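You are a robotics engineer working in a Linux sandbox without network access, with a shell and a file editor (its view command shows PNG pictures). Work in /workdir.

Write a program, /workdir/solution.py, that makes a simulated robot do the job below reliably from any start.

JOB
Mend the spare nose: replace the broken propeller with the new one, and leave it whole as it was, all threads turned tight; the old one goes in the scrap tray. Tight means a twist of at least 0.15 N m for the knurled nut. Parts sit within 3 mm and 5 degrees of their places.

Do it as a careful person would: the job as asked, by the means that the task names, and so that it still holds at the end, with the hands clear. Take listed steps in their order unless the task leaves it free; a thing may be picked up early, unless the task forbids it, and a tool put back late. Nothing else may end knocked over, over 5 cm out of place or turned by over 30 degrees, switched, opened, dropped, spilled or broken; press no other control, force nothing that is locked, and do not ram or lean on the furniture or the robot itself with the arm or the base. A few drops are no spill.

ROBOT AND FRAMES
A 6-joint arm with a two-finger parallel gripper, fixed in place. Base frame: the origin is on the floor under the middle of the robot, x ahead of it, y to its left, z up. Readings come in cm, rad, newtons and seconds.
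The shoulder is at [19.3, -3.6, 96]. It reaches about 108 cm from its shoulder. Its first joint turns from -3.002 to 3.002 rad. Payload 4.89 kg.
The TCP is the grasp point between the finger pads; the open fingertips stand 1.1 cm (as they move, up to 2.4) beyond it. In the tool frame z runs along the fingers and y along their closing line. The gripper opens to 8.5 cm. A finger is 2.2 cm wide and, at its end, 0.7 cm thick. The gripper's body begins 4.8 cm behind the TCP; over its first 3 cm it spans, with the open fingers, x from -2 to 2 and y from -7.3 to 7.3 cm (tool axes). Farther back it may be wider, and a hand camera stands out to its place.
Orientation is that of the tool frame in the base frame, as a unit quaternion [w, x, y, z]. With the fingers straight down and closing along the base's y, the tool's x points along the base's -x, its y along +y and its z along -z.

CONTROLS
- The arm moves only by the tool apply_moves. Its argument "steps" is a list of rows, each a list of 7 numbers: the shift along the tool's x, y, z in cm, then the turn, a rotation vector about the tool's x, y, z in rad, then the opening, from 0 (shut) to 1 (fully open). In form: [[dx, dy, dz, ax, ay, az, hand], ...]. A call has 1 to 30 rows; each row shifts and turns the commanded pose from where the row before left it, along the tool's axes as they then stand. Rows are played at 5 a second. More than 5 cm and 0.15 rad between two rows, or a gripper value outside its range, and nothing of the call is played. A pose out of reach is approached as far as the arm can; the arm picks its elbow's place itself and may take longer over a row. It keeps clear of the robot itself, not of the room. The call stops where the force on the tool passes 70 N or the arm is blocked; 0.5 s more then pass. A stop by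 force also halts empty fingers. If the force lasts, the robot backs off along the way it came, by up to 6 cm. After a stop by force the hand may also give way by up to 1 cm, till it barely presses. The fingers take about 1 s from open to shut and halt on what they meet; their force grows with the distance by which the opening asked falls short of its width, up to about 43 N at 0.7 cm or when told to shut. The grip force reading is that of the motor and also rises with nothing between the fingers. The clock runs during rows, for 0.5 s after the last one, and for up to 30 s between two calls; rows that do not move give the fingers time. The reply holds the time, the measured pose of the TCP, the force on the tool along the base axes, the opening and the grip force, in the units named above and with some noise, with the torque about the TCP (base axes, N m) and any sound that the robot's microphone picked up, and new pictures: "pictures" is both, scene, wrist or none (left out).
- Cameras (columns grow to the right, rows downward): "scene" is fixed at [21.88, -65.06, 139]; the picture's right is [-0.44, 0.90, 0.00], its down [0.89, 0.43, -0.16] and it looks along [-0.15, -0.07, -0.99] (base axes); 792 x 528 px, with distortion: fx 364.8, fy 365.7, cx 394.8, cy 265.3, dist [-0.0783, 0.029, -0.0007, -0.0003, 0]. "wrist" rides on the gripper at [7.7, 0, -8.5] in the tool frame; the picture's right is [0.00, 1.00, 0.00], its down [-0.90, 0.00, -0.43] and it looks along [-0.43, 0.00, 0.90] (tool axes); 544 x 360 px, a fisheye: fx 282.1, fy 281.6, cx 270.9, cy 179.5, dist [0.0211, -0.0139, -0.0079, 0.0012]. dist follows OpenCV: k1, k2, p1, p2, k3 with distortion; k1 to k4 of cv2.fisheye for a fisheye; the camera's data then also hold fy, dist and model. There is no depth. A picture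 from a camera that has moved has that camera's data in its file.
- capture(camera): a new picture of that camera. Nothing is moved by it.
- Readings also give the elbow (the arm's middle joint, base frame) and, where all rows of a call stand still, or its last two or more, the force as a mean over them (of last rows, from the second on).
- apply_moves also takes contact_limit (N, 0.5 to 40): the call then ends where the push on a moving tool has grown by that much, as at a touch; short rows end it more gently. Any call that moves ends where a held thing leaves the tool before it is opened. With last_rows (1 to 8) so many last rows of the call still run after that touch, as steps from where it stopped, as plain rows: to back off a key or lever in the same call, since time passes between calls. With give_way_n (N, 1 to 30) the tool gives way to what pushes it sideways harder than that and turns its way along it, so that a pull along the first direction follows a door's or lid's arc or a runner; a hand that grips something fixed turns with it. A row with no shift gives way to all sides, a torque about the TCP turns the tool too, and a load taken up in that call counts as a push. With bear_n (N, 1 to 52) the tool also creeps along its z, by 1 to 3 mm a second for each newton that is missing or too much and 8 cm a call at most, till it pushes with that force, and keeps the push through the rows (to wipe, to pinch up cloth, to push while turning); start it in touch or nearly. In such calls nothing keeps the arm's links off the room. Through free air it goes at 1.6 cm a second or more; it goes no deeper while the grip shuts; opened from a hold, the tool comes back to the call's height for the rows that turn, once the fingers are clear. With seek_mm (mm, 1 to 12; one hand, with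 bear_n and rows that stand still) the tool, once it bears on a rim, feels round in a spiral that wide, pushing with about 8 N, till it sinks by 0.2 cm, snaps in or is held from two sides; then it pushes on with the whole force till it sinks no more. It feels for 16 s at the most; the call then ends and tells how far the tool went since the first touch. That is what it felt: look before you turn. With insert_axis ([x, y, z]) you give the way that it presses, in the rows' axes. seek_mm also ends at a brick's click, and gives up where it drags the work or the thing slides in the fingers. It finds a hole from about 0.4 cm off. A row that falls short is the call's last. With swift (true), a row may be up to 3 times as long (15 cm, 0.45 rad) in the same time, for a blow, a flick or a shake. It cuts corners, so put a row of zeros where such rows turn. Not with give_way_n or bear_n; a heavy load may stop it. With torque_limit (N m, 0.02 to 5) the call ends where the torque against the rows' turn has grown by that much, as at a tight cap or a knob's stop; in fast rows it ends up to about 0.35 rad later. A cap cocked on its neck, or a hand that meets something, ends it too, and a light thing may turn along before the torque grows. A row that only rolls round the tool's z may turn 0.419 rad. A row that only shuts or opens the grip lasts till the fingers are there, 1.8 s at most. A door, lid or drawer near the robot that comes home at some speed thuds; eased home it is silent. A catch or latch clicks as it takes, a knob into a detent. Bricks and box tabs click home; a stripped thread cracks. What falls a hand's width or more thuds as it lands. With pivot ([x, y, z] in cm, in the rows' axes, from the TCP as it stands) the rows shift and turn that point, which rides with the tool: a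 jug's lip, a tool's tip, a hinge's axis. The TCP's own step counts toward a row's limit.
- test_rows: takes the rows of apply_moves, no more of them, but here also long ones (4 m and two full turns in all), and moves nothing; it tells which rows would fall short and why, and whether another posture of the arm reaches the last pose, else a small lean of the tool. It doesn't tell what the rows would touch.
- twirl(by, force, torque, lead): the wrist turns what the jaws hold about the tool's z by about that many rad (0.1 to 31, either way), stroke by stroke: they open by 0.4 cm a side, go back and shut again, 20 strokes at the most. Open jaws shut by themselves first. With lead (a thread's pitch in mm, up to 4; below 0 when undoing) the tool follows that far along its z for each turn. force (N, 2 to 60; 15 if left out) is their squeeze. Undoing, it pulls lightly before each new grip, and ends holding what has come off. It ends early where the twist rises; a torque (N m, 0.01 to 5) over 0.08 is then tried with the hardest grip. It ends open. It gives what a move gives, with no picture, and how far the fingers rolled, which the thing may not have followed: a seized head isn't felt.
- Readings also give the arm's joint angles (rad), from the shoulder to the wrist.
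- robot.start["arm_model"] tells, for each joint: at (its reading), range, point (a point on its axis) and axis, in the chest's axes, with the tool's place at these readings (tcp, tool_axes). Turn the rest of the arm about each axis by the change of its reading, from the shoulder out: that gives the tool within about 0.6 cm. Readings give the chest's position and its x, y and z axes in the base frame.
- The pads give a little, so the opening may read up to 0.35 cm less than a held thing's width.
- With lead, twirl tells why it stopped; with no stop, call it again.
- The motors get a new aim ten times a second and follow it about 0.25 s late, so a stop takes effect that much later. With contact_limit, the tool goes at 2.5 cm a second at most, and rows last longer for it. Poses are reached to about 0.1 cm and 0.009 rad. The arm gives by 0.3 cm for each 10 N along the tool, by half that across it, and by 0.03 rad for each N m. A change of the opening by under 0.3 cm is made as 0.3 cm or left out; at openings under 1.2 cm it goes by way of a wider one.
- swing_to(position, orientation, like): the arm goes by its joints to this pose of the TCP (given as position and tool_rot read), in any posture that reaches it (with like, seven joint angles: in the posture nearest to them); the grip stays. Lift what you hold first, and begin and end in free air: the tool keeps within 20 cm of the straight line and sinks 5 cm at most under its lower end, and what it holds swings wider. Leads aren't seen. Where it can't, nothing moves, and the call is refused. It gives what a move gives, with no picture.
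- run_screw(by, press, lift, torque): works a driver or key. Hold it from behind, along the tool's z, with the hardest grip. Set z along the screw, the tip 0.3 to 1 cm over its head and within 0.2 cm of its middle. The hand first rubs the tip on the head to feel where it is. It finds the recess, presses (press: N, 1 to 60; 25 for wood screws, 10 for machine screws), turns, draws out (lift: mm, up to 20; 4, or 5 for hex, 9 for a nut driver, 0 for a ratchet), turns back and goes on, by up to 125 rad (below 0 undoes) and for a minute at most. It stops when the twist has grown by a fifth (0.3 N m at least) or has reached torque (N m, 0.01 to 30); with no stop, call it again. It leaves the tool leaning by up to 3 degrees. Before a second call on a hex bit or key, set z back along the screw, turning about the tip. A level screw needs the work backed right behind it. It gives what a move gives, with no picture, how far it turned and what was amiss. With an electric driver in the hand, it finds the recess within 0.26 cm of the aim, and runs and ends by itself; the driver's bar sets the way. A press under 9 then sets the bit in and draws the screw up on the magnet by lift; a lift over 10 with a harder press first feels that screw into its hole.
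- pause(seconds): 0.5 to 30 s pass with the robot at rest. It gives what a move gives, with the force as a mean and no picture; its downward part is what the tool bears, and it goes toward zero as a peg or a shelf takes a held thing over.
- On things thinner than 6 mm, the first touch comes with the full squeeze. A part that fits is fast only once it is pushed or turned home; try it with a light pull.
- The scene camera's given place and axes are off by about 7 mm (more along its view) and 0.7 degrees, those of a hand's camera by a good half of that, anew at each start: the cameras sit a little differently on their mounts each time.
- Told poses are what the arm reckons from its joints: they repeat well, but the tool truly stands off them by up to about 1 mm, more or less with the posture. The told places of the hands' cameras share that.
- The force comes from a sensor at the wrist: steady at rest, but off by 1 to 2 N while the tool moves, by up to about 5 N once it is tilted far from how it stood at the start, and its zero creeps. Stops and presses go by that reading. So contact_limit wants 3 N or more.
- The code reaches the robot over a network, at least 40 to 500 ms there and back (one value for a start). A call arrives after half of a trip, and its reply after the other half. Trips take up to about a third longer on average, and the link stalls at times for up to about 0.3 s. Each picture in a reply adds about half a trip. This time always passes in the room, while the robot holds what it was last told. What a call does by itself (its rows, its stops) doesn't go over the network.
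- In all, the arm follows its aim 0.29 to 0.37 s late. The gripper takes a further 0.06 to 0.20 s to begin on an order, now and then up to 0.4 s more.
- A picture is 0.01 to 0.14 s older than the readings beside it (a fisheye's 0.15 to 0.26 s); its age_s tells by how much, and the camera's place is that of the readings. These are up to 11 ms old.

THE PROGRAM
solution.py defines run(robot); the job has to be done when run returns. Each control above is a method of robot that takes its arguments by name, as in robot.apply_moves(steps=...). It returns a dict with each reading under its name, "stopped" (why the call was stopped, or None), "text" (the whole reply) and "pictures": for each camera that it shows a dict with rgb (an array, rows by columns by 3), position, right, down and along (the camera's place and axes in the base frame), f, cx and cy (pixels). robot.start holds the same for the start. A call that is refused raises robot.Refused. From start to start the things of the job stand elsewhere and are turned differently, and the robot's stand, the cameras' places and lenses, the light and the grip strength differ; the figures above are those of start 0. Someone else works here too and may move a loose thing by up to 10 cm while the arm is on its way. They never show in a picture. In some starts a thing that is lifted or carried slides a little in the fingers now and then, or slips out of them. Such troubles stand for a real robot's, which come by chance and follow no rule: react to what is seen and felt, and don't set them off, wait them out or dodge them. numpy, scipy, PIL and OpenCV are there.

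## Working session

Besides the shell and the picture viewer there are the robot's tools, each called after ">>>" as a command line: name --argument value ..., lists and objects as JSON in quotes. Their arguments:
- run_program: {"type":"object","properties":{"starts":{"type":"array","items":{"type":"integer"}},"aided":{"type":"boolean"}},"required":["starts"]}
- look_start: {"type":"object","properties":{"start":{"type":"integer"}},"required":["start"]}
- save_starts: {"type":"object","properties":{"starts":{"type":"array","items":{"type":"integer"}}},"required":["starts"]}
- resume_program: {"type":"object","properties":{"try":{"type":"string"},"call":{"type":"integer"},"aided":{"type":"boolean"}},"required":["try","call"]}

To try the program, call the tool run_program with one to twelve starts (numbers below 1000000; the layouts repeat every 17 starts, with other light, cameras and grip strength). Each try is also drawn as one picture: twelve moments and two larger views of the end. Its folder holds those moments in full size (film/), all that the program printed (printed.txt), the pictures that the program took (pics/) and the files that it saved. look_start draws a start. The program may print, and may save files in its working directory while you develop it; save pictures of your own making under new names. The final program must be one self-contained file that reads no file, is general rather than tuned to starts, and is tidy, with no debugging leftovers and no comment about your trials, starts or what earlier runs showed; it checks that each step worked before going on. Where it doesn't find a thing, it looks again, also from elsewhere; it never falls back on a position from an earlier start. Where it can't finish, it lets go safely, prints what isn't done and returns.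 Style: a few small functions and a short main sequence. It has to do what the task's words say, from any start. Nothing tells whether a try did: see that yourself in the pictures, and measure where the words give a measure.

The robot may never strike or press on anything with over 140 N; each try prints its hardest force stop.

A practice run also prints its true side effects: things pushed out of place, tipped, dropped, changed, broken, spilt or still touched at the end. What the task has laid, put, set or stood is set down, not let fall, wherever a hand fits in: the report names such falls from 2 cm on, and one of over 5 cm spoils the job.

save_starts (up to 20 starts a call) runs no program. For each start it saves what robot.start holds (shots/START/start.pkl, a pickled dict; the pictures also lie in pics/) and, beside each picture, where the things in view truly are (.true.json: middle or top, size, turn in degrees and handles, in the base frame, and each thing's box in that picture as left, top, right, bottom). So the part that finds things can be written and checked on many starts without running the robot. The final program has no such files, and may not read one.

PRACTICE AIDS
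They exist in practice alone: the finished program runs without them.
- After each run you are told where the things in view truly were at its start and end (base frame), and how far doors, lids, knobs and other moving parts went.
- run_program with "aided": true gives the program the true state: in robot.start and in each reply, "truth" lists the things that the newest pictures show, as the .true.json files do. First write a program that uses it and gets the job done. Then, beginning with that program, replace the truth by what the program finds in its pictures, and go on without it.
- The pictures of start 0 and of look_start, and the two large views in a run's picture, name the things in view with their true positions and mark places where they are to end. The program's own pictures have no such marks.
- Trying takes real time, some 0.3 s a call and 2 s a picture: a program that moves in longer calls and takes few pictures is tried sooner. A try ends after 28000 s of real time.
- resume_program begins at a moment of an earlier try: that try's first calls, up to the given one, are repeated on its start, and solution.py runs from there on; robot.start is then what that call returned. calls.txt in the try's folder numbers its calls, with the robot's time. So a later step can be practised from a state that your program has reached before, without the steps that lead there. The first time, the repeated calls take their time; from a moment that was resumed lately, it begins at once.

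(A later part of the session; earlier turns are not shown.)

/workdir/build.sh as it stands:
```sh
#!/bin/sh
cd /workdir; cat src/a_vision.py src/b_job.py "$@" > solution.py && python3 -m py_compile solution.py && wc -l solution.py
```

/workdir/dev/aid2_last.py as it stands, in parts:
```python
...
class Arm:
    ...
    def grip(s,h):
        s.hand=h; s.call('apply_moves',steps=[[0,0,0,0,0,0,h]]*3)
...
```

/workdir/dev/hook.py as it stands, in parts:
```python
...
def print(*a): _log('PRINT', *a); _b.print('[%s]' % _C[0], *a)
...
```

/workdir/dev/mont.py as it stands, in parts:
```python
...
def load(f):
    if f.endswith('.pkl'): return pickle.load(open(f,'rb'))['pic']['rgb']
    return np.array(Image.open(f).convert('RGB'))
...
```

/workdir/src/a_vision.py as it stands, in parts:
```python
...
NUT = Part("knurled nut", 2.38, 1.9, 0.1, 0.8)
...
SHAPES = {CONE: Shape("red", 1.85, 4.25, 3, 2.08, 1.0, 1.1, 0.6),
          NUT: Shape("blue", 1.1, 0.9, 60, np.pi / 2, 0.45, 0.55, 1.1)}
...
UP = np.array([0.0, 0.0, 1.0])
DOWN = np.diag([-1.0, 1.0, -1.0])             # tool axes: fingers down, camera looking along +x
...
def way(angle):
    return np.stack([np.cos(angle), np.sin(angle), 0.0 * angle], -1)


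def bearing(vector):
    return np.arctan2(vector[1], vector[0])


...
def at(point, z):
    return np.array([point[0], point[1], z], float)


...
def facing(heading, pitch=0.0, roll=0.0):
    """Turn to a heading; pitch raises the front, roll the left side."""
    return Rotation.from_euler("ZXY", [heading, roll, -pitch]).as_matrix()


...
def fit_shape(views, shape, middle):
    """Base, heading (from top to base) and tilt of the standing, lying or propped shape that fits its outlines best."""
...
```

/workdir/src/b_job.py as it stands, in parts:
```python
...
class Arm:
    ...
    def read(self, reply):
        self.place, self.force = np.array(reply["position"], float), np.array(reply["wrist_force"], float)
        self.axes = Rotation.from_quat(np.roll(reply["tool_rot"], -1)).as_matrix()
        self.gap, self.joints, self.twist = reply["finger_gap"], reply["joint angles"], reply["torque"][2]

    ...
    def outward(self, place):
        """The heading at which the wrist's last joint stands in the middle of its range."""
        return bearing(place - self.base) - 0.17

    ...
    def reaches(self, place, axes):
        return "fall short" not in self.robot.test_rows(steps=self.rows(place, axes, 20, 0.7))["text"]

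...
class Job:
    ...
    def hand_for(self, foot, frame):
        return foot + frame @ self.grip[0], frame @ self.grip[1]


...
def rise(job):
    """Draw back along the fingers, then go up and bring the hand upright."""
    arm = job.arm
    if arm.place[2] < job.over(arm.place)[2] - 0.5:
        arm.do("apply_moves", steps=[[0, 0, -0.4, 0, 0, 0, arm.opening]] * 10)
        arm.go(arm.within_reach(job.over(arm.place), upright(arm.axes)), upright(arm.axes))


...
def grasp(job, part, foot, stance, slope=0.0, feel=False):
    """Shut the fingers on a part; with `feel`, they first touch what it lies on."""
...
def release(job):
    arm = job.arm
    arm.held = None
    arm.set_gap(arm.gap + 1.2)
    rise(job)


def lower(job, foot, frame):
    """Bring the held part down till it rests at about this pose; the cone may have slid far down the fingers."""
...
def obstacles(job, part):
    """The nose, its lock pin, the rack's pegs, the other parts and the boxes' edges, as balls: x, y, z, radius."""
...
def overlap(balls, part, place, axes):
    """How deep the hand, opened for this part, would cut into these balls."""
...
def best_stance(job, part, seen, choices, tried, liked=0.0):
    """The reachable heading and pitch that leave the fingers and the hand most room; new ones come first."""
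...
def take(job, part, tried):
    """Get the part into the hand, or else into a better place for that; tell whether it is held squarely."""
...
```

```bash
cd /workdir; sed -n 1,330p src/b_job.py
```

```text
# ---------------------------------------------------------------- moving

class Arm:
    """The robot's controls in terms of the base frame; notices when the held part slides or is gone."""

    def __init__(self, robot):
        self.robot, self.opening, self.mount, self.held = robot, 1.0, np.zeros(6), None
        self.chest = np.array(robot.start["chest position"]), np.array(robot.start["chest axes"]).T
        self.base = at(self.chest[0] + self.chest[1] @ robot.start["arm_model"]["point"][0], 0)
        self.read(robot.start)

    def read(self, reply):
        self.place, self.force = np.array(reply["position"], float), np.array(reply["wrist_force"], float)
        self.axes = Rotation.from_quat(np.roll(reply["tool_rot"], -1)).as_matrix()
        self.gap, self.joints, self.twist = reply["finger_gap"], reply["joint angles"], reply["torque"][2]

    def do(self, control, **arguments):
        gap, reply = self.gap, getattr(self.robot, control)(**arguments)
        self.read(reply)
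        if self.held and (self.gap < 0.6 * self.held.width or "left the tool" in reply["text"]):
            self.held = None
            raise Slipped("it slipped out of the fingers")
        if self.held and self.gap < gap - 0.15:
            raise Trouble("it slid in the fingers")
        return reply

    def stay(self, rows=3, **limits):
        return self.do("apply_moves", steps=[[0, 0, 0, 0, 0, 0, self.opening]] * rows, **limits)

    def set_gap(self, gap):
        self.opening = min(1.0, gap / 8.5)
        self.stay()

    def outward(self, place):
        """The heading at which the wrist's last joint stands in the middle of its range."""
        return bearing(place - self.base) - 0.17

    def easiest(self, heading, place):
        """The heading or its opposite, whichever turns the wrist less."""
        return self.outward(place) + wrap(heading - self.outward(place), np.pi)

    def rows(self, place, axes, step, angle):
        """Rows that lead round the base to a pose, turning the way that keeps the wrist within its range."""
        aim = self.place - self.axes @ (self.force @ self.axes * [0.015, 0.015, 0.03])   # before the arm gave
        first, last = (np.array([apart(p, self.base), bearing(p - self.base), p[2]]) for p in (aim, place))
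        last[1] = first[1] + wrap(last[1] - first[1])
        z, w = Rotation.from_matrix(axes @ self.axes.T).as_quat()[2:]
        wrist = self.joints[6] + last[1] - first[1]
        yaw = wrist - wrap(wrist - 2 * np.arctan2(z, w))
        tilt = Rotation.from_matrix(turn(-yaw * UP) @ axes @ self.axes.T).as_rotvec()
        length = np.linalg.norm((last - first) * [1, max(first[0], last[0]), 1])
        poses = []
        for t in np.linspace(0, 1, int(max(length / step, (abs(yaw) + np.linalg.norm(tilt)) / angle)) + 2):
            radius, round_base, height = first + t * (last - first)
            poses.append((at(radius * way(round_base), height), turn(t * yaw * UP) @ turn(t * tilt) @ self.axes))
        return [np.r_[a.T @ (q - p), Rotation.from_matrix(a.T @ b).as_rotvec(), self.opening].tolist()
                for (p, a), (q, b) in zip(poses, poses[1:])]

    def go(self, place, axes=None, step=None, slack=0.4, **limits):
        """Move to a pose; with a contact_limit, tell whether a touch ended the move."""
        axes = self.axes if axes is None else axes
        for tolerance in (slack, 2 * slack):
            rows = self.rows(place, axes, step or (2 if self.held else 4), 0.14) + [[0] * 6 + [self.opening]]
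            for first in range(0, len(rows), 30):
                if self.do("apply_moves", steps=rows[first:first + 30], **limits)["stopped"] and limits:
                    return True
            askew = Rotation.from_matrix(self.axes.T @ axes).magnitude()
            if max(np.linalg.norm(self.place - place), 10 * askew) < tolerance:
                return False
        raise Trouble("the arm did not get there")

    def creep(self, place):
        return self.go(place, step=0.15, contact_limit=4)

    def reaches(self, place, axes):
        return "fall short" not in self.robot.test_rows(steps=self.rows(place, axes, 20, 0.7))["text"]

    def within_reach(self, place, axes):
        """The place, drawn toward the base as far as need be."""
        while apart(place, self.base) > 70 and not self.reaches(place, axes):
            place = place - 2 * way(bearing(place - self.base))
        return place

    def look(self, place, heading, pitch=0.0):
        axes = facing(heading, pitch) @ DOWN
        self.go(self.within_reach(place, axes), axes, slack=5)
        view = View(self.robot.capture(camera="wrist")["pictures"]["wrist"], self.mount)
        if self.held:
            middle = int(view.lens[0, 2])
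            view.clear[:, middle - 35:middle + 35] = 0
        return view

    def swing(self, joints):
        """Go by the joints to these angles."""
        model = self.robot.start["arm_model"]
        place, axes = np.array(model["tcp"]), np.array(model["tool_axes"]).T
        for k in reversed(range(len(joints))):
            change = turn(np.array(model["axis"][k]) * (joints[k] - model["at"][k]))
            place, axes = model["point"][k] + change @ (place - model["point"][k]), change @ axes
        place, axes = self.chest[0] + self.chest[1] @ place, Rotation.from_matrix(self.chest[1] @ axes)
        self.do("swing_to", position=place.tolist(), orientation=np.roll(axes.as_quat(), 1).tolist(), like=joints)
        if not np.allclose(self.joints, joints, atol=0.2):
            raise Trouble("the arm cannot change its posture")

    def unfold(self):
        """Turn the arm away from the robot's mast; if it leans back or its wrist is flipped, change its posture."""
        first = self.joints[0]
        awkward = abs(wrap(first - bearing(self.place - self.base))) > np.pi / 2 or self.joints[5] < 0
        change = turn(((-0.3 if awkward else np.clip(first, -1.6, 1.6)) - first) * UP)
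        self.go(self.base + change @ (self.place - self.base), change @ self.axes, slack=5)
        if awkward:
            self.swing([-0.3, -0.1, 0.0, 1.3, 1.2, np.pi / 2, self.joints[6]])


# ---------------------------------------------------------------- the work place

class Job:
    """What is known of the work place in this run."""

    def __init__(self, robot):
        self.arm = Arm(robot)
        self.tip = None                  # of the shaft
        self.heading = None              # along the fitted propeller
        self.run = None                  # from the broken propeller's hub to its whole tip
        self.cradle = self.rack = self.tray = self.stand = None      # the stand bears the new propeller
        self.spots = {}                  # part: where to lay it aside, and the heading for that
        self.places = {}                 # part: the middle of its underside, as last known
        self.seated = {CONE, NUT, WASHER, OLD}
        self.heights = {}                # part: its underside as seen before the repair
        self.grip = None                 # TCP and tool axes in the held part's frame
        self.whole_blade = 0             # whether the held propeller's whole blade is in front (1) or behind (-1)

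    @property
    def bench(self):
        return self.tip[2] - NOSE_HEIGHT

    def seat(self, part):
        return self.tip - part.seat * UP

    def over(self, place):
        """The TCP above a place, high enough to pass over the nose; flat parts are carried lower."""
        return at(place, self.tip[2] + (6 if self.arm.held in (None, CONE) else 4.2))

    def hand_for(self, foot, frame):
        return foot + frame @ self.grip[0], frame @ self.grip[1]


def nose_guesses(arm):
    """Likely places of the cone: from the scene camera, then from the wrist as it sweeps the bench."""
    z = USUAL_BENCH + NOSE_HEIGHT - 1
    yield from noses(View(arm.robot.capture(camera="scene")["pictures"]["scene"]), z)
    for angle in sorted(np.arange(-1.6, 1.7, 0.53), key=lambda a: abs(a - bearing(arm.place - arm.base))):
        yield from noses(arm.look(at(arm.base + 66 * way(angle), z + 28), angle), z)


def find_nose(arm):
    for guess in nose_guesses(arm):
        out = arm.outward(guess)
        views = [arm.look(guess + facing(out) @ [-12, side, 25], out) for side in (-6, 6)]
        for points in product(*(noses(view, guess[2])[:2] for view in views)):
            cone, miss = meet(views, points)
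            if miss < 0.7 and any(apart(p, cone) < 1 for p in blobs(views[1], "red", cone[2], 9.5, 16)):
                return cone, views
    raise Trouble("the nose is nowhere to be seen")


def survey(job):
    """Find the nose, check the wrist camera's mount round it, and find the rack, the tray and both propellers."""
    arm = job.arm
    arm.unfold()
    cone, views = find_nose(arm)
    out = arm.outward(cone)
    for back, height, aside, pitch in ((7, 18, 1.1, 0), (7, 18, -0.6, 0), (7, 10, 0.4, 0.5), (0, 9, -1.5, 0),
                                       (0, 9, 1.5, 0)):
        views.append(arm.look(cone + facing(out) @ [-back, 0, height], out + aside, pitch))
    arm.mount = calibrate(views)
    job.tip = cone + (CONE.seat - CONE.mark) * UP
    foot = sight_at_seat(job, CONE).foot
    job.tip, job.heights[CONE] = foot + CONE.seat * UP, foot[2]
    job.run = find_blade(job, views)
    job.rack = rectangle(views[:4], "wood", RACK, at(job.tip, job.bench + RACK[2]), 22)
    if not job.rack:
        raise Trouble("the rack is not to be seen")
    job.heading = arm.easiest(bearing(job.run), job.tip)
    job.cradle = Box(job.tip, job.heading, CRADLE)
    job.places = {part: job.seat(part) for part in job.seated}
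    choose_spots(job, views[3])
    job.tray = find_tray(job, views[:4], at(job.tip, job.bench + 0.6 * TRAY[2]), 36)
    foot, run, _ = find(job, NEW)
    job.stand = Box(foot, bearing(run), (3.6, 3.6, foot[2] - job.bench))


def find_blade(job, views):
    """From the shaft to the fitted propeller's orange tip: the place that most views agree on."""
    runs = [tip - job.tip for view in views for tip in blobs(view, "orange", job.seat(OLD)[2] + 0.6, 0.45, 2.6)
            if abs(apart(tip, job.tip) - BLADE) < 0.6]
    agreed = max(([other for other in runs if apart(run, other) < 0.5] for run in runs), key=len, default=[])
    if len(agreed) < 2:
        raise Trouble("the broken propeller is not to be seen")
    return np.median(agreed, 0)


def choose_spots(job, view):
    """Flat places on the rack, clear of its pegs, for the small parts; the bench before it for a propeller."""
    def row(heading):
        return [middle + along * way(heading) for along in RACK_SPOTS]

    middle, angle, _ = job.rack
    angle = min((angle, angle + np.pi), key=lambda end: sum(view.roughness(grid(spot, 1.2, 0.1)) for spot in row(end)))
    before = at(middle + 5.5 * way(bearing(middle - job.tip)) + 2.8 * way(angle), job.bench)
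    job.rack = Box(middle, angle, RACK)
    for part, spot in zip((CONE, WASHER, NUT, OLD, NEW), [*row(angle), before, before]):
        job.spots[part] = spot, job.arm.easiest(angle, spot)


def lookouts(job):
    """Wide views of the work place from several sides."""
    out = job.arm.outward(job.tip)
    for back, aside in ((12, 0.4), (3, 1.6), (3, -1.2), (-4, 0.4), (20, -0.5), (0, 2.6), (0, -2.4)):
        yield job.arm.look(job.tip + facing(out) @ [-back, 0, 19], out + aside)


def find_tray(job, views, near, within):
    more = lookouts(job)
    while views:
        tray = rectangle(views, "black", TRAY, near, within)
        if tray:
            return tray
        views = list(islice(more, 2))
    raise Lost("the scrap tray is nowhere to be seen")


def hints(job, view, part, foot, within):
    """A part's marks in this view, but for look-alikes: other loose parts, the leaflet, the letters in the tray."""
    others = [place for other, place in job.places.items() if other is not part and place[2] < job.bench + 3]
    back = way(bearing(job.tip - job.rack.middle)) if job.rack else np.zeros(3)
    return [points for points in marks(view, part, foot + part.mark * UP, within)
            if all(apart(centre(part, points), place) > 2 for place in others)
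            and (centre(part, points) - job.tip) @ back < LEAFLET
            and (part is not WASHER or outside(job.tray, points[0]) > 0)]


def sight(job, part, foot):
    """Measure a part that is near `foot` from two sides."""
    arm, seen, blind = job.arm, [], 0
    arm.opening = 1.0
    for aside in (1.57, -1.57, 1.57, 0.4, -0.9, 0.9, -0.4):
        view = arm.look(job.over(foot), arm.outward(foot) + aside)
        found = hints(job, view, part, foot, 11)
        blind += not found
        if blind > 1 + 2 * bool(seen):
            break
        if found and apart(centre(part, found[0]), foot) > 3:
            foot, seen = at(centre(part, found[0]), foot[2]), []
        elif found:
            seen = seen[-1:] + [(view, found[0])]
        if found and len(seen) == 2:
            views, (a, b) = zip(*seen)
            ends, misses = zip(*(meet(views, pair) for pair in zip(a, b if apart(a[0], b[0]) < BLADE else b[::-1])))
            middle = centre(part, ends)
            if max(misses) < 0.25 and job.bench - 1 < middle[2] < job.tip[2] + 4 and marks(view, part, middle, 1.5):
                job.places[part] = middle - part.mark * UP
                return Sighting(job.places[part], ends[0] - middle, views)
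    return None


def sight_at_seat(job, part):
    found = sight(job, part, job.seat(part))
    if not found or apart(found.foot, job.tip) > 2:
        raise Trouble(f"the {part.name} is not to be seen on the nose")
    return found


def find(job, part):
    """Measure a part where it was last known, or else wherever the wide views hint at it."""
    def guesses():
        if part in job.places:
            yield job.places[part]
        for view in lookouts(job):
            for level, within in ((at(job.tip, job.bench + 0.7), 32 if part is WASHER else 45), (job.seat(part), 4)):
                for points in hints(job, view, part, level, within)[:3]:
                    yield at(centre(part, points), level[2])

    refuted = []
    for guess in guesses():
        if all(np.linalg.norm(guess - other) > 1.5 for other in refuted):
            found = sight(job, part, guess)
            if found:
                return found
            refuted.append(guess)
    raise Lost(f"the {part.name} is nowhere to be seen")


# ---------------------------------------------------------------- taking and laying down

def rise(job):
    """Draw back along the fingers, then go up and bring the hand upright."""
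    arm = job.arm
    if arm.place[2] < job.over(arm.place)[2] - 0.5:
        arm.do("apply_moves", steps=[[0, 0, -0.4, 0, 0, 0, arm.opening]] * 10)
        arm.go(arm.within_reach(job.over(arm.place), upright(arm.axes)), upright(arm.axes))


def approach(job, place, axes):
    """Go up, across, and down along the fingers to a pose; tell whether something was touched on the way down."""
    arm = job.arm
    rise(job)
    back = place - min(6, job.over(place)[2] - place[2]) * axes[:, 2]
    arm.go(arm.within_reach(job.over(back), upright(axes)), upright(axes))
    return (arm.go(arm.within_reach(back, axes), axes, step=0.5, contact_limit=10)   # leaning shifts the force's zero
            or arm.go(place, axes, step=0.5, contact_limit=5))


def grip_pose(part, foot, heading, pitch):
    """TCP and tool axes at which the fingers hold a part and clear what it lies on."""
    axes = facing(heading, pitch) @ DOWN
    pad = np.array([0.6 * np.sign(pitch), 0, fingertips(part.width)])
    return foot + (part.hold + 0.5 * abs(pitch)) * UP - axes @ pad, axes


def grasp(job, part, foot, stance, slope=0.0, feel=False):
    """Shut the fingers on a part; with `feel`, they first touch what it lies on."""
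    arm = job.arm
    place, axes = grip_pose(part, foot, *stance)
    arm.set_gap(part.width + 1.5)
    if approach(job, place - 1.5 * axes[:, 2], axes):
        raise Trouble("something is in the way of the hand")
    if arm.creep(place - 0.8 * feel * UP):
```

```bash
cd /workdir; sed -n 330,800p src/b_job.py
```

```text
    if arm.creep(place - 0.8 * feel * UP):
        arm.go(arm.place + 0.22 * UP)
    if arm.place[2] > place[2] + 0.8:
        raise Trouble("something is in the way of the fingers")
    arm.set_gap(0)
    if abs(arm.gap - part.width) > 0.15:
        raise Trouble("the fingers did not get hold of it")
    arm.held, frame = part, facing(stance[0], slope)
    job.grip = frame.T @ (place - foot), frame.T @ axes


def release(job):
    arm = job.arm
    arm.held = None
    arm.set_gap(arm.gap + 1.2)
    rise(job)


def lower(job, foot, frame):
    """Bring the held part down till it rests at about this pose; the cone may have slid far down the fingers."""
    place, axes = job.hand_for(foot, frame)
    if approach(job, place + (3.5 if job.arm.held is CONE else 1.5) * UP, axes):
        raise Trouble("something is in the way")
    if not job.arm.creep(place - 1.5 * UP):
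        raise Trouble("there is nothing to set it on")


def park(job, part):
    spot, heading = job.spots[part]
    lower(job, spot, facing(heading))
    job.places[part] = spot
    release(job)


def obstacles(job, part):
    """The nose, its lock pin, the rack's pegs, the other parts and the boxes' edges, as balls: x, y, z, radius."""
    pin = job.tip - 6.3 * UP + 6.1 * way(bearing(job.rack.middle - job.tip))
    balls = [(*job.tip - 8.7 * UP, 5.5), (*job.tip - 2 * UP, 2), (*pin, 1)]
    balls += [(*job.rack.middle + along * way(job.rack.heading) + 0.9 * UP, 0.7) for along in RACK_PEGS]
    balls += [(*job.places[other] + other.mark * UP, other.width / 2)
              for other in (CONE, NUT, WASHER) if other.name != part.name]
    if job.seated & {OLD, NEW}:
        balls += [(*job.seat(NEW) + 0.5 * UP + along * way(job.heading), 1.3) for along in range(-9, 10, 2)]
    for middle, heading, size in (job.cradle, job.rack, job.stand, job.tray):
        for along, side in product(np.linspace(-0.5, 0.5, 21), (-0.5, 0.5)):
            for edge in np.array([[along, side, 1], [side, along, 1]]):
                balls.append((*at(middle, job.bench) + facing(heading) @ (edge * np.subtract(size, 0.7)), 0.6))
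    return np.array(balls)


def overlap(balls, part, place, axes):
    """How deep the hand, opened for this part, would cut into these balls."""
    hand = [(7.7, 0, -9.5, 2.5), (0, 0, -17, 4.5), (0, 0, -24, 6)]
    for side, (y, z, radius) in product((-1, 1), ((1.1, 1.3, 0.9), (1.8, -1.5, 1.4), (3.2, -5, 2.2), (0.3, -10, 4))):
        hand.append((0, side * (y + part.width / 2), z, radius))
    hand = np.array(hand)
    distances = np.linalg.norm((place + hand[:, :3] @ axes.T)[:, None] - balls[:, :3], axis=2)
    return max(0, (hand[:, 3:] + balls[:, 3] - distances).max())


def best_stance(job, part, seen, choices, tried, liked=0.0):
    """The reachable heading and pitch that leave the fingers and the hand most room; new ones come first."""
    balls, pad = obstacles(job, part), grid(np.zeros(3), 1.3, 0.1) * [1, 0.4, 0]
    pads = np.vstack([pad + [0, side * (part.width / 2 + 1), 0.3] for side in (-1, 1)])

    def cost(stance):
        heading, pitch = stance
        clutter = sum(view.roughness(seen.foot + pads @ facing(heading).T) for view in seen.views)
        again = sum(abs(wrap(heading - old[0], np.pi)) < 0.4 and pitch == old[1] for old in tried)
        effort = 2 * abs(pitch - liked) + wrap(heading - job.arm.outward(seen.foot)) ** 4 / 50
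        return 2 * overlap(balls, part, *grip_pose(part, seen.foot, *stance)) + 6 * clutter + 1.5 * again + effort

    for stance in sorted(choices, key=cost):
        place, axes = grip_pose(part, seen.foot, *stance)
        if job.arm.reaches(place + 2 * UP, axes):
            tried.append(stance)
            return stance
    raise Trouble("it lies out of reach")


def drag_clear(job, part, seen, tried):
    """If a part lies too close by something to be gripped, draw it into the open under the shut fingertips."""
    arm, steps = job.arm, np.arange(10)
    paths = seen.foot + way(np.arange(16) * np.pi / 8)[:, None] * steps[:, None]
    room = [outside(job.cradle, paths) - (part in (OLD, NEW)), outside(job.rack, paths), outside(job.stand, paths)]
    lack = np.maximum(0, 2.7 - np.min([*room, abs(outside(job.tray, paths))], 0))
    cost = steps + 8 * lack + 99 * (np.maximum.accumulate(lack, 1) > lack[0, 0] + 0.3)
    shift = paths.reshape(-1, 3)[cost.argmin()] - seen.foot
    if not shift.any() or seen.foot[2] > job.bench + 1.6 or (outside(job.rack, seen.foot) < -0.5 and len(tried) < 3):
        return False
    fingers, choices = part._replace(width=0, hold=1), product(np.arange(12) * np.pi / 6, (0, 0.55))
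    place, axes = grip_pose(fingers, seen.foot, *best_stance(job, fingers, seen, choices, tried))
    arm.set_gap(0)
    if approach(job, place + 1.3 * UP, axes) or not arm.creep(place - 1.2 * UP):
        raise Trouble("the fingers cannot get at it")
    arm.go(arm.place + 1.1 * shift, step=0.12, slack=3, bear_n=5)
    job.places[part] = seen.foot + shift
    rise(job)
    return True


def push_clear(job, part, seen, tried):
    """If a part lies too close by the nose to be gripped, push it along the cradle's side with the shut fingers."""
    arm, offset = job.arm, job.tip - seen.foot
    if outside(job.cradle, seen.foot) > 5 or seen.foot[2] > job.bench + 3:
        return False
    heading = bearing(offset) + wrap(job.heading - bearing(offset), np.pi / 2)
    axes = facing(heading, 0.25) @ DOWN
    along = -np.sign(offset @ axes[:, 1]) * axes[:, 1]
    place = at(seen.foot, job.bench + CRADLE[2] + 0.5) - fingertips(0) * axes[:, 2]
    arm.set_gap(0)
    if approach(job, place - 4.5 * along, axes):
        raise Trouble("the fingers cannot get behind it")
    arm.go(place + along, step=0.2, contact_limit=4)
    job.places[part] = seen.foot + 4 * along
    rise(job)
    tried.clear()
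    return True


def stand_up(job, part, seen, tried):
    """If a part lies on its side, take it with its top toward the camera and tip it onto its base on the rack.

    Where the grip to be had does not allow that, lay it on the rack with its base toward the nose, for a better one.
    """
    shape, depth, spot = SHAPES[part], part.hold + 0.8, job.spots[part][0]
    base, heading, tilt = fit_shape(seen.views, shape, seen.foot + part.mark * UP)
    if not tilt:
        return False
    foot = base + shape.belly * facing(heading, tilt)[:, 2] - depth * UP
    choices = [(heading, 0.45), *product((heading, heading + np.pi), (0.25, 0))]
    stance = best_stance(job, part, seen._replace(foot=foot), choices, tried, liked=0.45)
    grasp(job, part, foot, stance)
    rise(job)
    if (stance[0] == heading or part is NUT) and tilt - stance[1] - shape.lean < shape.steady:
        frames = [facing(job.arm.outward(spot) + aside, -shape.lean) @ DOWN @ job.grip[1].T
                  for aside in (-1.5, 1.5, -1.1, 1.8)]             # leaning sideways keeps the forearm high
    else:
        frames = [facing(bearing(job.tip - spot) + stance[0] - heading + aside) for aside in (0, 0.8, -0.8)]
    poses = [(spot + 1.9 * UP - depth * frame[:, 2], frame) for frame in frames]
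    poses.sort(key=lambda pose: overlap(obstacles(job, part), part, *job.hand_for(*pose)))
    lower(job, *next((pose for pose in poses if job.arm.reaches(*job.hand_for(*pose))), poses[0]))
    job.places[part] = spot
    release(job)
    tried.clear()
    return True


def take(job, part, tried):
    """Get the part into the hand, or else into a better place for that; tell whether it is held squarely."""
    seen = Sighting(job.seat(part), job.run, ()) if part in job.seated else find(job, part)
    if len(tried) % 2 and (push_clear if part is CONE else drag_clear)(job, part, seen, tried):
        return False
    if part in SHAPES and seen.views and stand_up(job, part, seen, tried):
        return False
    job.seated.discard(part)
    on_shaft = apart(seen.foot, job.tip) < 0.6
    spot, heading = (job.tip, job.heading) if on_shaft else job.spots[part]
    if part in (OLD, NEW):
        heading += wrap(bearing(seen.run) - heading, np.pi)
        choices = product((heading, heading + np.pi), (0, 0.35, -0.35))
    else:
        choices = product(heading + np.arange(24) * np.pi / 12, (0, 0.25, 0.45, -0.45))
    if on_shaft or apart(seen.foot, spot) < 0.7 and not tried:
        tried.append((heading, 0))
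    else:
        best_stance(job, part, seen, choices, tried)
    heading, pitch = tried[-1]
    job.whole_blade = np.sign(seen.run @ way(heading))
    slope = 0 if on_shaft else np.arcsin(job.whole_blade * seen.run[2] / BLADE)
    grasp(job, part, seen.foot, (heading, pitch), slope, feel=part is not CONE and seen.foot[2] < job.bench + 1.3)
    if part is NUT and on_shaft:
        unscrew(job)
    return not pitch and abs(slope) < 0.06


def move(job, part, put):
    """Take a part and put it; after a mishap, find it and take it afresh."""
    arm, tried = job.arm, []
    for _ in range(16):
        try:
            if arm.held:
                park(job, part)
                tried = []
            if take(job, part, tried) or (arm.held and put in (park, scrap)):
                tried = []
                return put(job, part)
        except Lost:
            raise
        except Trouble as trouble:
            print(f"{part.name}: {trouble}")
            if isinstance(trouble, Slipped):
                job.places[part] = job.seat(part) if apart(arm.place, job.tip) < 1 else at(arm.place, job.bench)
            if not arm.held:
                release(job)
    raise Trouble(f"gave up on the {part.name}")


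# ---------------------------------------------------------------- the steps

def measure_shaft(job):
    """See the shaft's axis in the nut, and feel the height of its tip."""
    arm = job.arm
    foot = sight_at_seat(job, NUT).foot
    job.heights[NUT] = foot[2]
    arm.set_gap(0)
    place = at(foot, job.tip[2] + fingertips(0))
    if approach(job, place + 1.2 * UP, facing(job.heading) @ DOWN) or not arm.creep(place - 0.8 * UP):
        raise Trouble("the shaft's tip is not where it was seen")
    job.tip = at(foot, arm.place[2] - fingertips(0) + 0.05)
    rise(job)


def unscrew(job):
    arm = job.arm
    arm.do("apply_moves", steps=[[0, 0, 0, 0, 0, -0.1, 0]] * 8)   # breaks it loose with the hardest grip
    arm.held = None
    if not any("come off" in arm.do("twirl", by=-25, force=20, lead=-1)["text"] for _ in range(5)):
        raise Trouble("it does not come off its thread")
    arm.held = NUT
    job.tip = at(arm.place, job.tip[2])                            # the fingers have centred on the shaft


def scrap(job, part):
    """Lay the broken propeller lengthwise into the tray, rolling the hand where the tray is far."""
    arm = job.arm
    rise(job)
    out = arm.outward(job.tray.middle)
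    views = [arm.look(job.over(job.tray.middle) + 12 * UP, out + aside) for aside in (-1.0, 0.3)]
    job.tray = find_tray(job, views, job.tray.middle, 14)
    heading = arm.easiest(job.tray.heading, job.tray.middle)
    foot = at(job.tray.middle - (0.8 + 1.35 * job.whole_blade) * way(heading), job.bench + 0.4)
    for roll in np.arange(5) * 0.12 * np.sign(wrap(out - heading)):
        frame = facing(heading, 0, roll)
        place, axes = job.hand_for(foot, frame)
        if arm.reaches(place + 3 * UP + way(out), axes):
            break
    lower(job, foot, frame)
    job.places[part] = foot
    release(job)
    hub, run, _ = find(job, part)
    if max(outside(job.tray, hub + end * run) for end in (1.11, -0.82)) > -0.4 or hub[2] > job.bench + 1.5:
        raise Trouble("it does not lie in the tray")


def fit(job, part, proud=0.0):
    """Lower the held part onto the shaft, feeling for the hole if need be, till it stands `proud` over its seat."""
    arm = job.arm
    place, axes = job.hand_for(job.seat(part) + proud * UP, facing(job.heading))
    if not approach(job, place + (part.seat - proud + 1) * UP, axes):
        arm.creep(place - 0.7 * UP)
    for reach in (4, 8):
        if arm.place[2] > place[2] + 0.55:
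            arm.stay(bear_n=6, seek_mm=reach)
    if abs(arm.place[2] - place[2]) > 0.55:
        raise Trouble("it does not go down the shaft")
    job.places[part] = job.seat(part)


def fit_propeller(job, part):
    fit(job, part)
    release(job)
    for _ in range(4):
        foot, run, _ = sight_at_seat(job, part)
        if abs(foot[2] - job.seat(part)[2]) > 0.5:
            raise Trouble("it does not lie on the backplate")
        askew = wrap(bearing(run) - job.heading, np.pi)
        if abs(askew) < 0.035:
            job.seated.add(part)
            return
        grasp(job, part, job.seat(part), (job.heading + askew, 0))
        job.arm.go(job.arm.place, facing(job.heading) @ DOWN)
        release(job)
    raise Trouble("it does not stay in line")


def fit_washer(job, part):
    fit(job, part)
    release(job)


def fit_nut(job, part):
    """Run the nut down its thread, then turn it in small steps with the hardest grip till it is tight."""
    arm = job.arm
    fit(job, part, proud=0.6)
    arm.held = None
    if not any("rose to" in arm.do("twirl", by=25, force=20, lead=1, torque=0.3)["text"] for _ in range(5)):
        raise Trouble("it does not run down its thread")
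    arm.set_gap(arm.gap)
    arm.go(job.hand_for(job.seat(part), facing(job.heading))[0], facing(job.heading) @ DOWN)
    slack = arm.twist
    arm.set_gap(0)
    for _ in range(40):
        if arm.twist - slack > 0.27:
            break
        arm.do("apply_moves", steps=[[0, 0, 0, 0, 0, 0.015, 0], [0] * 7])
    else:
        raise Trouble("it does not get tight")
    release(job)
    check_height(job, part)


def fit_cone(job, part):
    fit(job, part, proud=0.15)
    if "snap" not in job.arm.stay(8, bear_n=27)["text"]:
        raise Trouble("it does not snap on")
    job.arm.go(job.arm.place)
    release(job)
    check_height(job, part)


def check_height(job, part):
    if abs(sight_at_seat(job, part).foot[2] - job.heights[part]) > 0.3:
        raise Trouble("it does not sit as low as before")


def withdraw(job):
    """Set down what is still held and take the hand away."""
    with suppress(Trouble, job.arm.robot.Refused):
        if job.arm.held:
            park(job, job.arm.held)
    with suppress(Trouble, job.arm.robot.Refused):
        if job.tip is not None:
            release(job)
            job.arm.look(job.tip + facing(job.arm.outward(job.tip)) @ [-14, 0, 20], job.arm.outward(job.tip))


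def run(robot):
    job = Job(robot)
    steps = [("find the nose and its parts", survey),
             ("take the cone off", move, CONE, park),
             ("measure the shaft", measure_shaft),
             ("undo the nut", move, NUT, park),
             ("take the washer off", move, WASHER, park),
             ("lay the broken propeller in the scrap tray", move, OLD, scrap),
             ("fit the new propeller", move, NEW, fit_propeller),
             ("fit the washer", move, WASHER, fit_washer),
             ("tighten the nut", move, NUT, fit_nut),
             ("snap the cone on", move, CONE, fit_cone)]
    try:
        while steps:
            _, step, *arguments = steps[0]
            step(job, *arguments)
            steps.pop(0)
        print("The nose is mended.")
    except (Trouble, robot.Refused) as trouble:
        print(f"Stopped: {trouble}. Not done: " + "; ".join(step[0] for step in steps))
    withdraw(job)
```

```bash
cd /workdir; ls runs | grep 057; cat dev/plan_cone.py; cat dev/drops.py; cat dev/hook.py; for s in 315 321 319; do echo == $s; cat runs/057_start$s/printed.txt | head -30; done
```

```text
057_start313
057_start314
057_start315
057_start317
057_start319
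057_start321

def PLAN(job, rng):
    for k in range(5):
        _drop(job, CONE, job.tip, job.spots[CONE][0], rng); _recover(job, CONE, park)

def _truth(job, part):
    t = [v for n, v in _T.items() if part.name in n]
    if not t: return None
    t = t[0]; u = way(job.heading + np.pi / 2); u = u * np.sign(u @ (job.tip - job.spots[NUT][0])); v = np.cross(UP, u); d = np.array(t['centre']) - job.tip
    return 'u %.1f v %.1f z %s tilt %s yaw %s' % (d @ u, d @ v, t['foot_top_z'], t.get('tilt'), t.get('yaw'))
def _drop(job, part, a, b, rng):
    arm = job.arm
    while not take(job, part, []):
        if arm.held: park(job, part)
    rise(job)
    if rng.random() < 0.5: a, b = b, a
    axes = facing(job.heading) @ DOWN if part not in (NEW, OLD) else facing(job.heading + rng.uniform(0, 1) * wrap(job.tray.heading - job.heading, np.pi)) @ DOWN
    arm.go(arm.within_reach(job.over(a), axes), axes)
    rows = arm.rows(arm.within_reach(job.over(b), axes), axes, 2, 0.14); k = int(rng.integers(1, len(rows)))
    rows = rows[:k + 2]
    for r in rows[k - 1:]: r[6] = (part.width + 1.2) / 8.5
    arm.held = None; arm.opening = rows[-1][6]
    arm.do('apply_moves', steps=rows); arm.stay()
    job.places[part] = at(arm.place, job.bench)
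    _T.clear(); arm.look(at(arm.place, 104), arm.outward(arm.place))
    print('DROPPED', part.name, _truth(job, part))
def _recover(job, part, put):
    n = _C[0]
    move(job, part, put); _T.clear(); job.arm.look(job.over(job.places[part]), job.arm.outward(job.places[part]))
    print('   recovered in', _C[0] - n, _truth(job, part))
def _run(robot):
    rng = np.random.default_rng(int(robot.start['pictures']['scene']['rgb'].sum()))
    job = Job(robot); survey(job)
    try: PLAN(job, rng)
    except Trouble as t: print('FAILED', t)
    withdraw(job)


# ======== development hook
import pickle as _pk, builtins as _b, traceback as _tb
_LOG = open('log.txt', 'w'); _N = [0]; _T = {}; _C = [0]; _JOB = []
def _log(*a): _b.print(*a, file=_LOG, flush=True)
def print(*a): _log('PRINT', *a); _b.print('[%s]' % _C[0], *a)
np.set_printoptions(precision=2, suppress=True, linewidth=200)
_SKIP = ('elbow','joint angles','chest position','chest axes','clock','position','torque','wrist_force','finger_gap','gripper_force','tool_rot',"joints allow a turn about the tool's z of",'mean force')
class _Spy:
    def __init__(s, r): s.r = r; s.start = r.start; s.Refused = r.Refused; s.last = r.start
    def __getattr__(s, name):
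        def call(**k):
            if name == 'apply_moves' and 'DROP' in globals(): k = DROP(s, k)
            l = getattr(s.r, name)(**k); _C[0] += 1
            for t in l.get('truth') or []: _T[t['name']] = t
            if name == 'capture':
                _N[0] += 1; _pk.dump(dict(pic=l['pictures'][k['camera']], truth=l.get('truth'), mount=_JOB[0].arm.mount), open('%03d.pkl' % _N[0], 'wb')); _log('  pic', _N[0])
            elif name == 'test_rows':
                if 'every row' not in l['text']: _log('  test', l['text'][:110])
            else:
                s.last = l
                _log('  #%d' % _C[0], name[:5], l.get('clock'), l.get('position'), l.get('wrist_force'), l['torque'][2], l.get('finger_gap'), 'q7 %.1f' % l['joint angles'][6], {a: b for a, b in k.items() if a not in ('steps', 'position', 'orientation')} or '', *[x[:150] for x in l['text'].split('\n') if x.split(':')[0] not in _SKIP and 'changed by as much' not in x])
            return l
        return call
def _wrap(name):
    f = globals()[name]
    def g(*a, **k):
        _log(name.upper(), *[x.name if isinstance(x, Part) else np.array(x) if isinstance(x, tuple) else getattr(x, '__name__', x) for x in a[1:] if isinstance(x, Part) or not isinstance(x, (list, View, Sighting, product)) and np.ndim(x) < 2], k or '')
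        r = f(*a, **k)
        if r is not None and name not in ('find_nose', 'rack_spots'): _log(' ->', name, *(r[:2] if name == 'sight' else [r]))
        if name == 'sight':
            t = [v for n, v in _T.items() if a[1].name in n]
            if t: _log('    truth', t[0].get('centre'), t[0].get('foot_top_z'), t[0].get('yaw'), t[0].get('tilt'))
        return r
    g.__name__ = name; globals()[name] = g
for _n in ('sight', 'grasp', 'park', 'scrap', 'fit', 'lower', 'find_tray', 'calibrate', 'measure_shaft', 'find_nose', 'best_stance', 'fit_shape', 'drag_clear', 'push_clear'): _wrap(_n)
_init = Job.__init__
def _i(s, r): _init(s, r); _JOB.append(s)
Job.__init__ = _i
_run = run
def run(robot): _run(_Spy(robot))
== 315
[57] DROPPED spinner cone u -18.9 v -1.0 z [72.2, 79.2] tilt 118 yaw -158.0
[118] spinner cone: something is in the way
[152] spinner cone: it slipped out of the fingers
[193] FAILED the spinner cone is nowhere to be seen
== 321
[72] DROPPED spinner cone u -9.1 v -3.2 z [72.5, 78.9] tilt 119 yaw -109.0
[126] spinner cone: something is in the way
[199]    recovered in 127 u -14.5 v -6.0 z [74.8, 79.3] tilt 0 yaw 89.0
[224] DROPPED spinner cone u -13.2 v -5.7 z [74.8, 79.3] tilt 0 yaw 90.0
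[258]    recovered in 34 u -14.5 v -6.2 z [74.8, 79.3] tilt 0 yaw 120.0
[283] DROPPED spinner cone u -9.4 v -4.2 z [74.0, 78.5] tilt 0 yaw 121.0
[317]    recovered in 34 u -14.5 v -6.0 z [74.8, 79.3] tilt 0 yaw 30.0
[342] DROPPED spinner cone u -27.0 v -14.9 z [-1.8, 5.2] tilt 119 yaw 97.0
[382] FAILED the spinner cone is nowhere to be seen
== 319
[48] DROPPED spinner cone u -9.0 v -1.0 z [72.2, 79.4] tilt 127 yaw -160.0
[68] spinner cone: the arm did not get there
[94] spinner cone: the arm did not get there
[120] spinner cone: the arm did not get there
[146] spinner cone: the arm did not get there
[150] spinner cone: it slipped out of the fingers
[185] spinner cone: the arm did not get there
[218] spinner cone: the arm did not get there
[251] spinner cone: the arm did not get there
[284] spinner cone: the arm did not get there
[304] spinner cone: it slipped out of the fingers
[335] FAILED the spinner cone is nowhere to be seen
```

```bash
cd /workdir; grep -n "#9[0-9] \|#1[01][0-9] \|#12[0-5] \|LOWER\|test\|FIT_SHAPE\|-> fit_shape\|best_stance" runs/057_start315/log.txt | cut -c1-200 | sed -n 1,60p; grep -n "FIND_NOSE\|-> find_tray\|SIGHT" runs/057_start315/log.txt | head -5 | cut -c1-200
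```

```text
68:FIT_SHAPE ['red' '1.85' '4.25' '3' '2.08' '1.0' '1.1' '0.6'] [  6.15 -72.29  76.28] 
69: -> fit_shape (array([  6.06, -70.94,  76.96]), np.float64(1.6448711473425435), 2.08)
71: -> best_stance (np.float64(4.786463800932337), 0.25)
81:LOWER [  5.7  -79.66  75.2 ] 
86:  #90 apply 136.5 [5.76, -79.71, 78.93] [0.5, -0.2, -0.3] -0.01 5.16 q7 1.9 
87:  #91 apply 139.2 [6.63, -80.02, 82.81] [0.2, -0.2, -0.6] -0.01 5.16 q7 1.9 
88:  #93 apply 140.7 [6.64, -80.08, 92.88] [0.6, 0.8, 0.1] -0.01 5.16 q7 1.8 
90:  #95 apply 146.4 [5.73, -79.59, 92.86] [-0.7, 0.3, -0.6] 0.01 8.52 q7 -1.6 
92:  #98 apply 152.1 [5.75, -79.67, 92.88] [0.3, 0.1, -0.6] 0.0 8.52 q7 1.6 
96:FIT_SHAPE ['red' '1.85' '4.25' '3' '2.08' '1.0' '1.1' '0.6'] [  5.12 -79.42  76.07] 
97: -> fit_shape (array([  6.36, -79.85,  77.4 ]), np.float64(-0.3407658995687022), 2.08)
99: -> best_stance (np.float64(-0.3407658995687022), 0.45)
101:  #101 apply 154.3 [5.75, -79.67, 92.89] [0.0, 0.1, -0.6] 0.0 5.44 q7 1.6 
102:  #103 apply 159.7 [2.0, -78.29, 92.88] [0.1, -0.5, -0.7] -0.01 5.44 q7 -1.4 
103:  #105 apply 163.8 [2.08, -78.28, 85.33] [-1.4, 0.7, 0.8] 0.04 5.44 q7 -1.6 {'contact_limit': 10}
104:  #106 apply 167.1 [4.48, -79.18, 80.03] [-0.6, 1.6, 0.5] -0.03 5.44 q7 -1.6 {'contact_limit': 5}
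105:  #107 apply 170.2 [5.1, -79.41, 78.64] [-1.4, 0.9, 0.8] 0.03 5.44 q7 -1.5 {'contact_limit': 4}
106:  #108 apply 172.0 [5.1, -79.41, 78.64] [-0.8, 1.1, 0.5] 0.01 3.96 q7 -1.5 
107:  #109 apply 174.7 [3.48, -78.78, 82.26] [-0.4, 1.3, 0.3] -0.04 3.96 q7 -1.6 
108:  #111 apply 176.8 [3.56, -78.85, 92.91] [0.0, 0.5, -1.2] 0.0 3.88 q7 -1.4 
109:  test would fall short: row 3, 4, 5, 6 (row 3: joint 3 at its end (1 is at the shoulder); short by 1.1 cm and 0.227 
110:  test would fall short: row 3, 4, 5, 6 (row 3: joint 3 at its end (1 is at the shoulder); short by 1.2 cm and 0.209 
111:LOWER [  4.3  -79.73  76.57] 
112:  #116 apply 179.2 [12.66, -79.23, 92.89] [-0.2, -0.2, -0.8] 0.01 3.88 q7 -1.7 
113:  #118 apply 184.0 [12.74, -79.29, 84.02] [1.7, -1.7, 0.0] -0.2 3.88 q7 -1.3 {'contact_limit': 10}
116:LOWER [  5.7  -79.66  74.7 ] 
117:  #119 apply 186.8 [16.21, -79.06, 86.11] [1.8, -0.5, -0.1] -0.13 3.88 q7 -1.3 
118:  #121 apply 189.4 [16.19, -79.03, 92.86] [-0.2, 0.2, -0.5] -0.01 3.88 q7 -1.7 
119:  #123 apply 193.9 [7.83, -77.46, 92.9] [0.6, 0.1, 0.4] 0.0 3.88 q7 0.6 
120:  #125 apply 197.5 [7.83, -77.4, 86.69] [0.4, 0.7, 0.6] -0.03 3.88 q7 0.7 {'contact_limit': 10}
133:FIT_SHAPE ['red' '1.85' '4.25' '3' '2.08' '1.0' '1.1' '0.6'] [  5.89 -79.54  76.82] 
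134: -> fit_shape (array([  5.2 , -80.17,  77.91]), np.float64(3.896830353634912), 2.3600000000000003)
136: -> best_stance (np.float64(3.896830353634912), 0.45)
146:LOWER [  5.7  -79.66  75.2 ] 
168:  test would fall short: row 3 (row 3: joint 3 at its end (1 is at the shoulder); short by 5.3 cm and 0.227 rad; no c
169:  test would fall short: row 3 (row 3: joint 3 at its end (1 is at the shoulder); short by 3.2 cm and 0.14 rad; no cl
170:  test would fall short: row 3 (row 3: joint 3 at its end (1 is at the shoulder); short by 1.1 cm and 0.052 rad; no c
181:  test would fall short: row 5 (row 5: joint 3 at its end (1 is at the shoulder); short by 1.4 cm and 0.192 rad; no c
184:  test would fall short: row 4, 5, 6, 7, 8 (row 4: joint 3 at its end (1 is at the shoulder); short by 0.4 cm and 0.3
2:FIND_NOSE 
20:SIGHT spinner cone [ 20.32 -85.23  83.76] 
28: -> find_tray Box(middle=array([  0.84, -92.27,  75.46]), heading=np.float64(2.6179938779914944), size=(24.5, 9.5, 2.6))
31:SIGHT new propeller [ 27.71 -71.63  74.6 ] 
53:SIGHT spinner cone [ 18.6  -84.99  73.9 ] 
```

```bash
cd /workdir; python3 - <<'E'
import json,glob,pickle,numpy as np
for s in range(17):
    fs=sorted(glob.glob(f'shots/{s}/*scene*.true.json')+glob.glob(f'shots/{s}/pics/*scene*.true.json'))
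    if not fs: print(s,'none'); continue
    t=json.load(open(fs[0]))
    t=t if isinstance(t,list) else t.get('things',t)
    st=pickle.load(open(f'shots/{s}/start.pkl','rb'))
    base=np.array(st['chest position'])+np.array(st['chest axes']).T@st['arm_model']['point'][0]
    d={x['name']:np.array(x.get('centre',x.get('middle',[0,0,0])))[:2]-base[:2] for x in t}
    print(s, {k[:14]:(round(float(np.hypot(*v))),round(float(np.degrees(np.arctan2(v[1],v[0]))))) for k,v in d.items() if any(w in k for w in ('cone','rack','tray','new'))})
E
```

```text
0 {'new propeller': (68, -72), 'spinner cone': (80, -80), 'scrap tray': (6, -180)}
1 {'new propeller': (59, -65), 'spinner cone': (70, -75), 'scrap tray': (6, -180)}
2 {'new propeller': (62, -30), 'spinner cone': (75, -38), 'scrap tray': (6, -180)}
3 {'new propeller': (75, -73), 'spinner cone': (87, -80), 'scrap tray': (6, 180)}
4 {'new propeller': (62, -30), 'spinner cone': (75, -38), 'scrap tray': (6, 180)}
5 {'new propeller': (59, -65), 'spinner cone': (70, -75), 'scrap tray': (6, 180)}
6 {'new propeller': (75, -73), 'spinner cone': (87, -80), 'scrap tray': (6, 180)}
7 {'new propeller': (55, -28), 'spinner cone': (68, -37), 'scrap tray': (73, -54)}
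8 {'new propeller': (62, -30), 'spinner cone': (75, -38), 'scrap tray': (6, -180)}
9 {'new propeller': (75, -73), 'spinner cone': (87, -80), 'scrap tray': (6, 180)}
10 {'new propeller': (64, -63), 'spinner cone': (75, -73), 'scrap tray': (6, 180)}
11 {'new propeller': (72, -70), 'spinner cone': (84, -78), 'scrap tray': (6, -180)}
12 {'new propeller': (62, -30), 'spinner cone': (75, -38), 'scrap tray': (6, -180)}
13 {'new propeller': (63, -73), 'spinner cone': (76, -82), 'scrap tray': (6, 180)}
14 {'new propeller': (68, -72), 'spinner cone': (80, -80), 'scrap tray': (6, 180)}
15 {'new propeller': (75, -73), 'spinner cone': (87, -80), 'scrap tray': (6, 180)}
16 {'new propeller': (55, -28), 'spinner cone': (68, -37), 'scrap tray': (6, -180)}
```

```bash
cd /workdir; sed -n 52,92p runs/057_start319/log.txt | cut -c1-260
```

```text
PRINT DROPPED spinner cone u -9.0 v -1.0 z [72.2, 79.4] tilt 127 yaw -160.0
SIGHT spinner cone [ 15.17 -74.41  73.76] 
  #50 apply 86.1 [15.17, -74.47, 92.74] [-0.1, 0.0, 0.4] 0.01 8.52 q7 -1.6 
  pic 15
  #52 apply 92.0 [10.56, -69.51, 92.77] [0.5, 0.0, -0.1] 0.0 8.52 q7 1.5 
  pic 16
  #54 apply 97.9 [10.58, -69.54, 92.78] [-0.1, 0.1, 0.3] 0.0 8.52 q7 -1.6 
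  pic 17
 -> sight [ 10.4  -69.76  74.22] [0. 0. 0.]
    truth [9.8, -69.3, 75.8] [72.2, 79.4] -160.0 127
FIT_SHAPE ['red' '1.85' '4.25' '3' '2.08' '1.0' '1.1' '0.6'] [ 10.4  -69.76  75.62] 
 -> fit_shape (array([ 11.17, -70.24,  77.01]), np.float64(5.699127090812778), 2.3600000000000003)
BEST_STANCE spinner cone {'liked': 0.45}
 -> best_stance (np.float64(5.699127090812778), 0.45)
GRASP spinner cone [ 10.58 -69.86  74.9 ] [5.7  0.45] 
  #57 apply 100.5 [10.58, -69.54, 92.79] [0.4, 0.3, 0.2] 0.0 5.44 q7 -1.6 
  #58 apply 102.3 [7.46, -67.78, 92.7] [0.3, 0.0, 0.1] 0.0 5.44 q7 -1.2 
  #59 apply 106.6 [7.5, -67.8, 84.76] [0.1, 0.5, 0.2] 0.0 5.44 q7 -1.3 {'contact_limit': 10}
  #60 apply 110.2 [9.67, -69.26, 79.38] [-0.2, 0.4, 0.7] 0.0 5.44 q7 -1.2 {'contact_limit': 5}
  #61 apply 113.4 [10.26, -69.6, 78.05] [-0.2, 0.0, 0.1] 0.01 5.44 q7 -1.2 {'contact_limit': 4}
  #62 apply 115.5 [10.26, -69.6, 78.05] [0.0, -0.2, 0.5] 0.02 3.96 q7 -1.2 
  #63 apply 118.3 [8.8, -68.66, 81.56] [-0.2, 0.2, -0.3] 0.0 3.96 q7 -1.3 
  #64 apply 120.5 [8.78, -68.61, 92.81] [-0.1, 0.7, -0.6] -0.01 3.88 q7 -1.1 
LOWER [  2.29 -69.08  75.06] 
  #66 apply 122.8 [-0.54, -67.95, 92.75] [0.1, 0.5, 0.1] 0.02 3.88 q7 -1.5 
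  #67 apply 125.0 [-0.57, -67.92, 89.85] [-0.2, 0.1, 0.6] 0.02 3.88 q7 -1.6 {'contact_limit': 10} out of reach, approached as far as the arm can: row 7 (row 7: the arm would meet the robot's body; short by 0.4 cm and 0.035 rad)
  #68 apply 126.0 [-0.56, -67.92, 89.87] [-0.2, 0.2, 0.4] 0.01 3.88 q7 -1.6 {'contact_limit': 10} out of reach, approached as far as the arm can: row 1 (row 1: the arm would meet the robot's body; short by 0.5 cm and 0.035 rad)
PRINT spinner cone: the arm did not get there
PARK spinner cone 
LOWER [  2.29 -69.08  74.56] 
  #69 apply 127.2 [-0.56, -67.91, 89.95] [0.1, 0.2, 0.2] 0.01 3.88 q7 -1.6  out of reach, approached as far as the arm can: row 2 (row 2: the arm would meet the robot's body; short by 0.4 cm and 0.0 rad)
  #70 apply 128.7 [-0.58, -67.92, 92.8] [-0.4, 0.1, -0.4] -0.01 3.88 q7 -1.5 
  #71 apply 132.7 [4.42, -66.93, 92.81] [-0.5, 0.4, 0.6] 0.0 3.88 q7 0.6 
  #72 apply 136.3 [4.47, -66.91, 86.61] [-0.2, 0.5, -0.5] -0.01 3.88 q7 0.6 {'contact_limit': 10}
  #73 apply 140.0 [2.63, -68.86, 81.1] [-0.3, 0.5, 0.0] -0.01 3.88 q7 0.6 {'contact_limit': 5}
  #74 apply 144.8 [2.63, -68.77, 78.56] [-0.9, 0.1, 0.2] 0.01 3.88 q7 0.6 {'contact_limit': 4}
  #75 apply 146.6 [2.63, -68.76, 78.56] [-0.7, 0.1, -0.5] 0.0 5.04 q7 0.6 
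  #76 apply 149.5 [3.87, -67.48, 82.15] [-0.1, 0.5, -0.8] -0.05 5.04 q7 0.6 
  #77 apply 151.3 [3.87, -67.47, 92.7] [0.1, 0.4, -0.2] 0.0 5.04 q7 0.6 
SIGHT spinner cone [  2.29 -69.08  74.56] 
  #78 apply 155.5 [2.27, -69.05, 92.69] [-0.3, 0.6, 0.1] 0.01 8.52 q7 -1.6 
```

```bash
cd /workdir; python3 - <<'E'
p='src/b_job.py'; s=open(p).read()
old=s[s.index("def stand_up("):s.index("def take(")]
new='''def set_aside(job, part, frames, depth):
    """Set down a part held on its side, on its spot or on the bench before that, as the hand has most room."""
    def cost(pose):
        place, axes = job.hand_for(*pose)
        reached = all(job.arm.reaches(place + back * (UP - axes[:, 2]), axes) for back in (0, 5))
        return overlap(obstacles(job, part), part, place, axes) + 9 * (not reached)

    spot = job.spots[part][0]
    spots = spot, at(spot + 7 * way(bearing(job.rack.middle - job.tip)), job.bench)
    poses = [(spot + 1.9 * UP - depth * frame[:, 2], frame) for spot in spots for frame in frames]
    foot, frame = min(poses, key=cost)
    lower(job, foot, frame)
    job.places[part] = foot + depth * frame[:, 2] - 1.9 * UP
    release(job)


def stand_up(job, part, seen, tried):
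    """If a part lies on its side, take it with its top toward the camera and tip it onto its base.

    Where the grip to be had does not allow that, lay it down with its base toward the nose, for a better one.
    """
    shape, depth = SHAPES[part], part.hold + 0.8
    base, heading, tilt = fit_shape(seen.views, shape, seen.foot + part.mark * UP)
    if not tilt:
        return False
    foot = base + shape.belly * facing(heading, tilt)[:, 2] - depth * UP
    choices = [(heading, 0.45), *product((heading, heading + np.pi), (0.25, 0))]
    stance = best_stance(job, part, seen._replace(foot=foot), choices, tried, liked=0.45)
    grasp(job, part, foot, stance)
    rise(job)
    spot = job.spots[part][0]
    if (stance[0] == heading or part is NUT) and tilt - stance[1] - shape.lean < shape.steady:
        frames = [facing(job.arm.outward(spot) + aside, -shape.lean) @ DOWN @ job.grip[1].T
                  for aside in (-1.5, 1.5, -1.1, 1.8)]             # leaning sideways keeps the forearm high
    else:
        frames = [facing(bearing(job.tip - spot) + stance[0] - heading + aside) for aside in (0, 0.6, -0.6)]
    set_aside(job, part, frames, depth)
    tried.clear()
    return True


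'''
s=s.replace(old,new); open(p,'w').write(s)
E
./build.sh dev/hook.py dev/drops.py dev/plan_cone.py
```

```text
1095 solution.py
```

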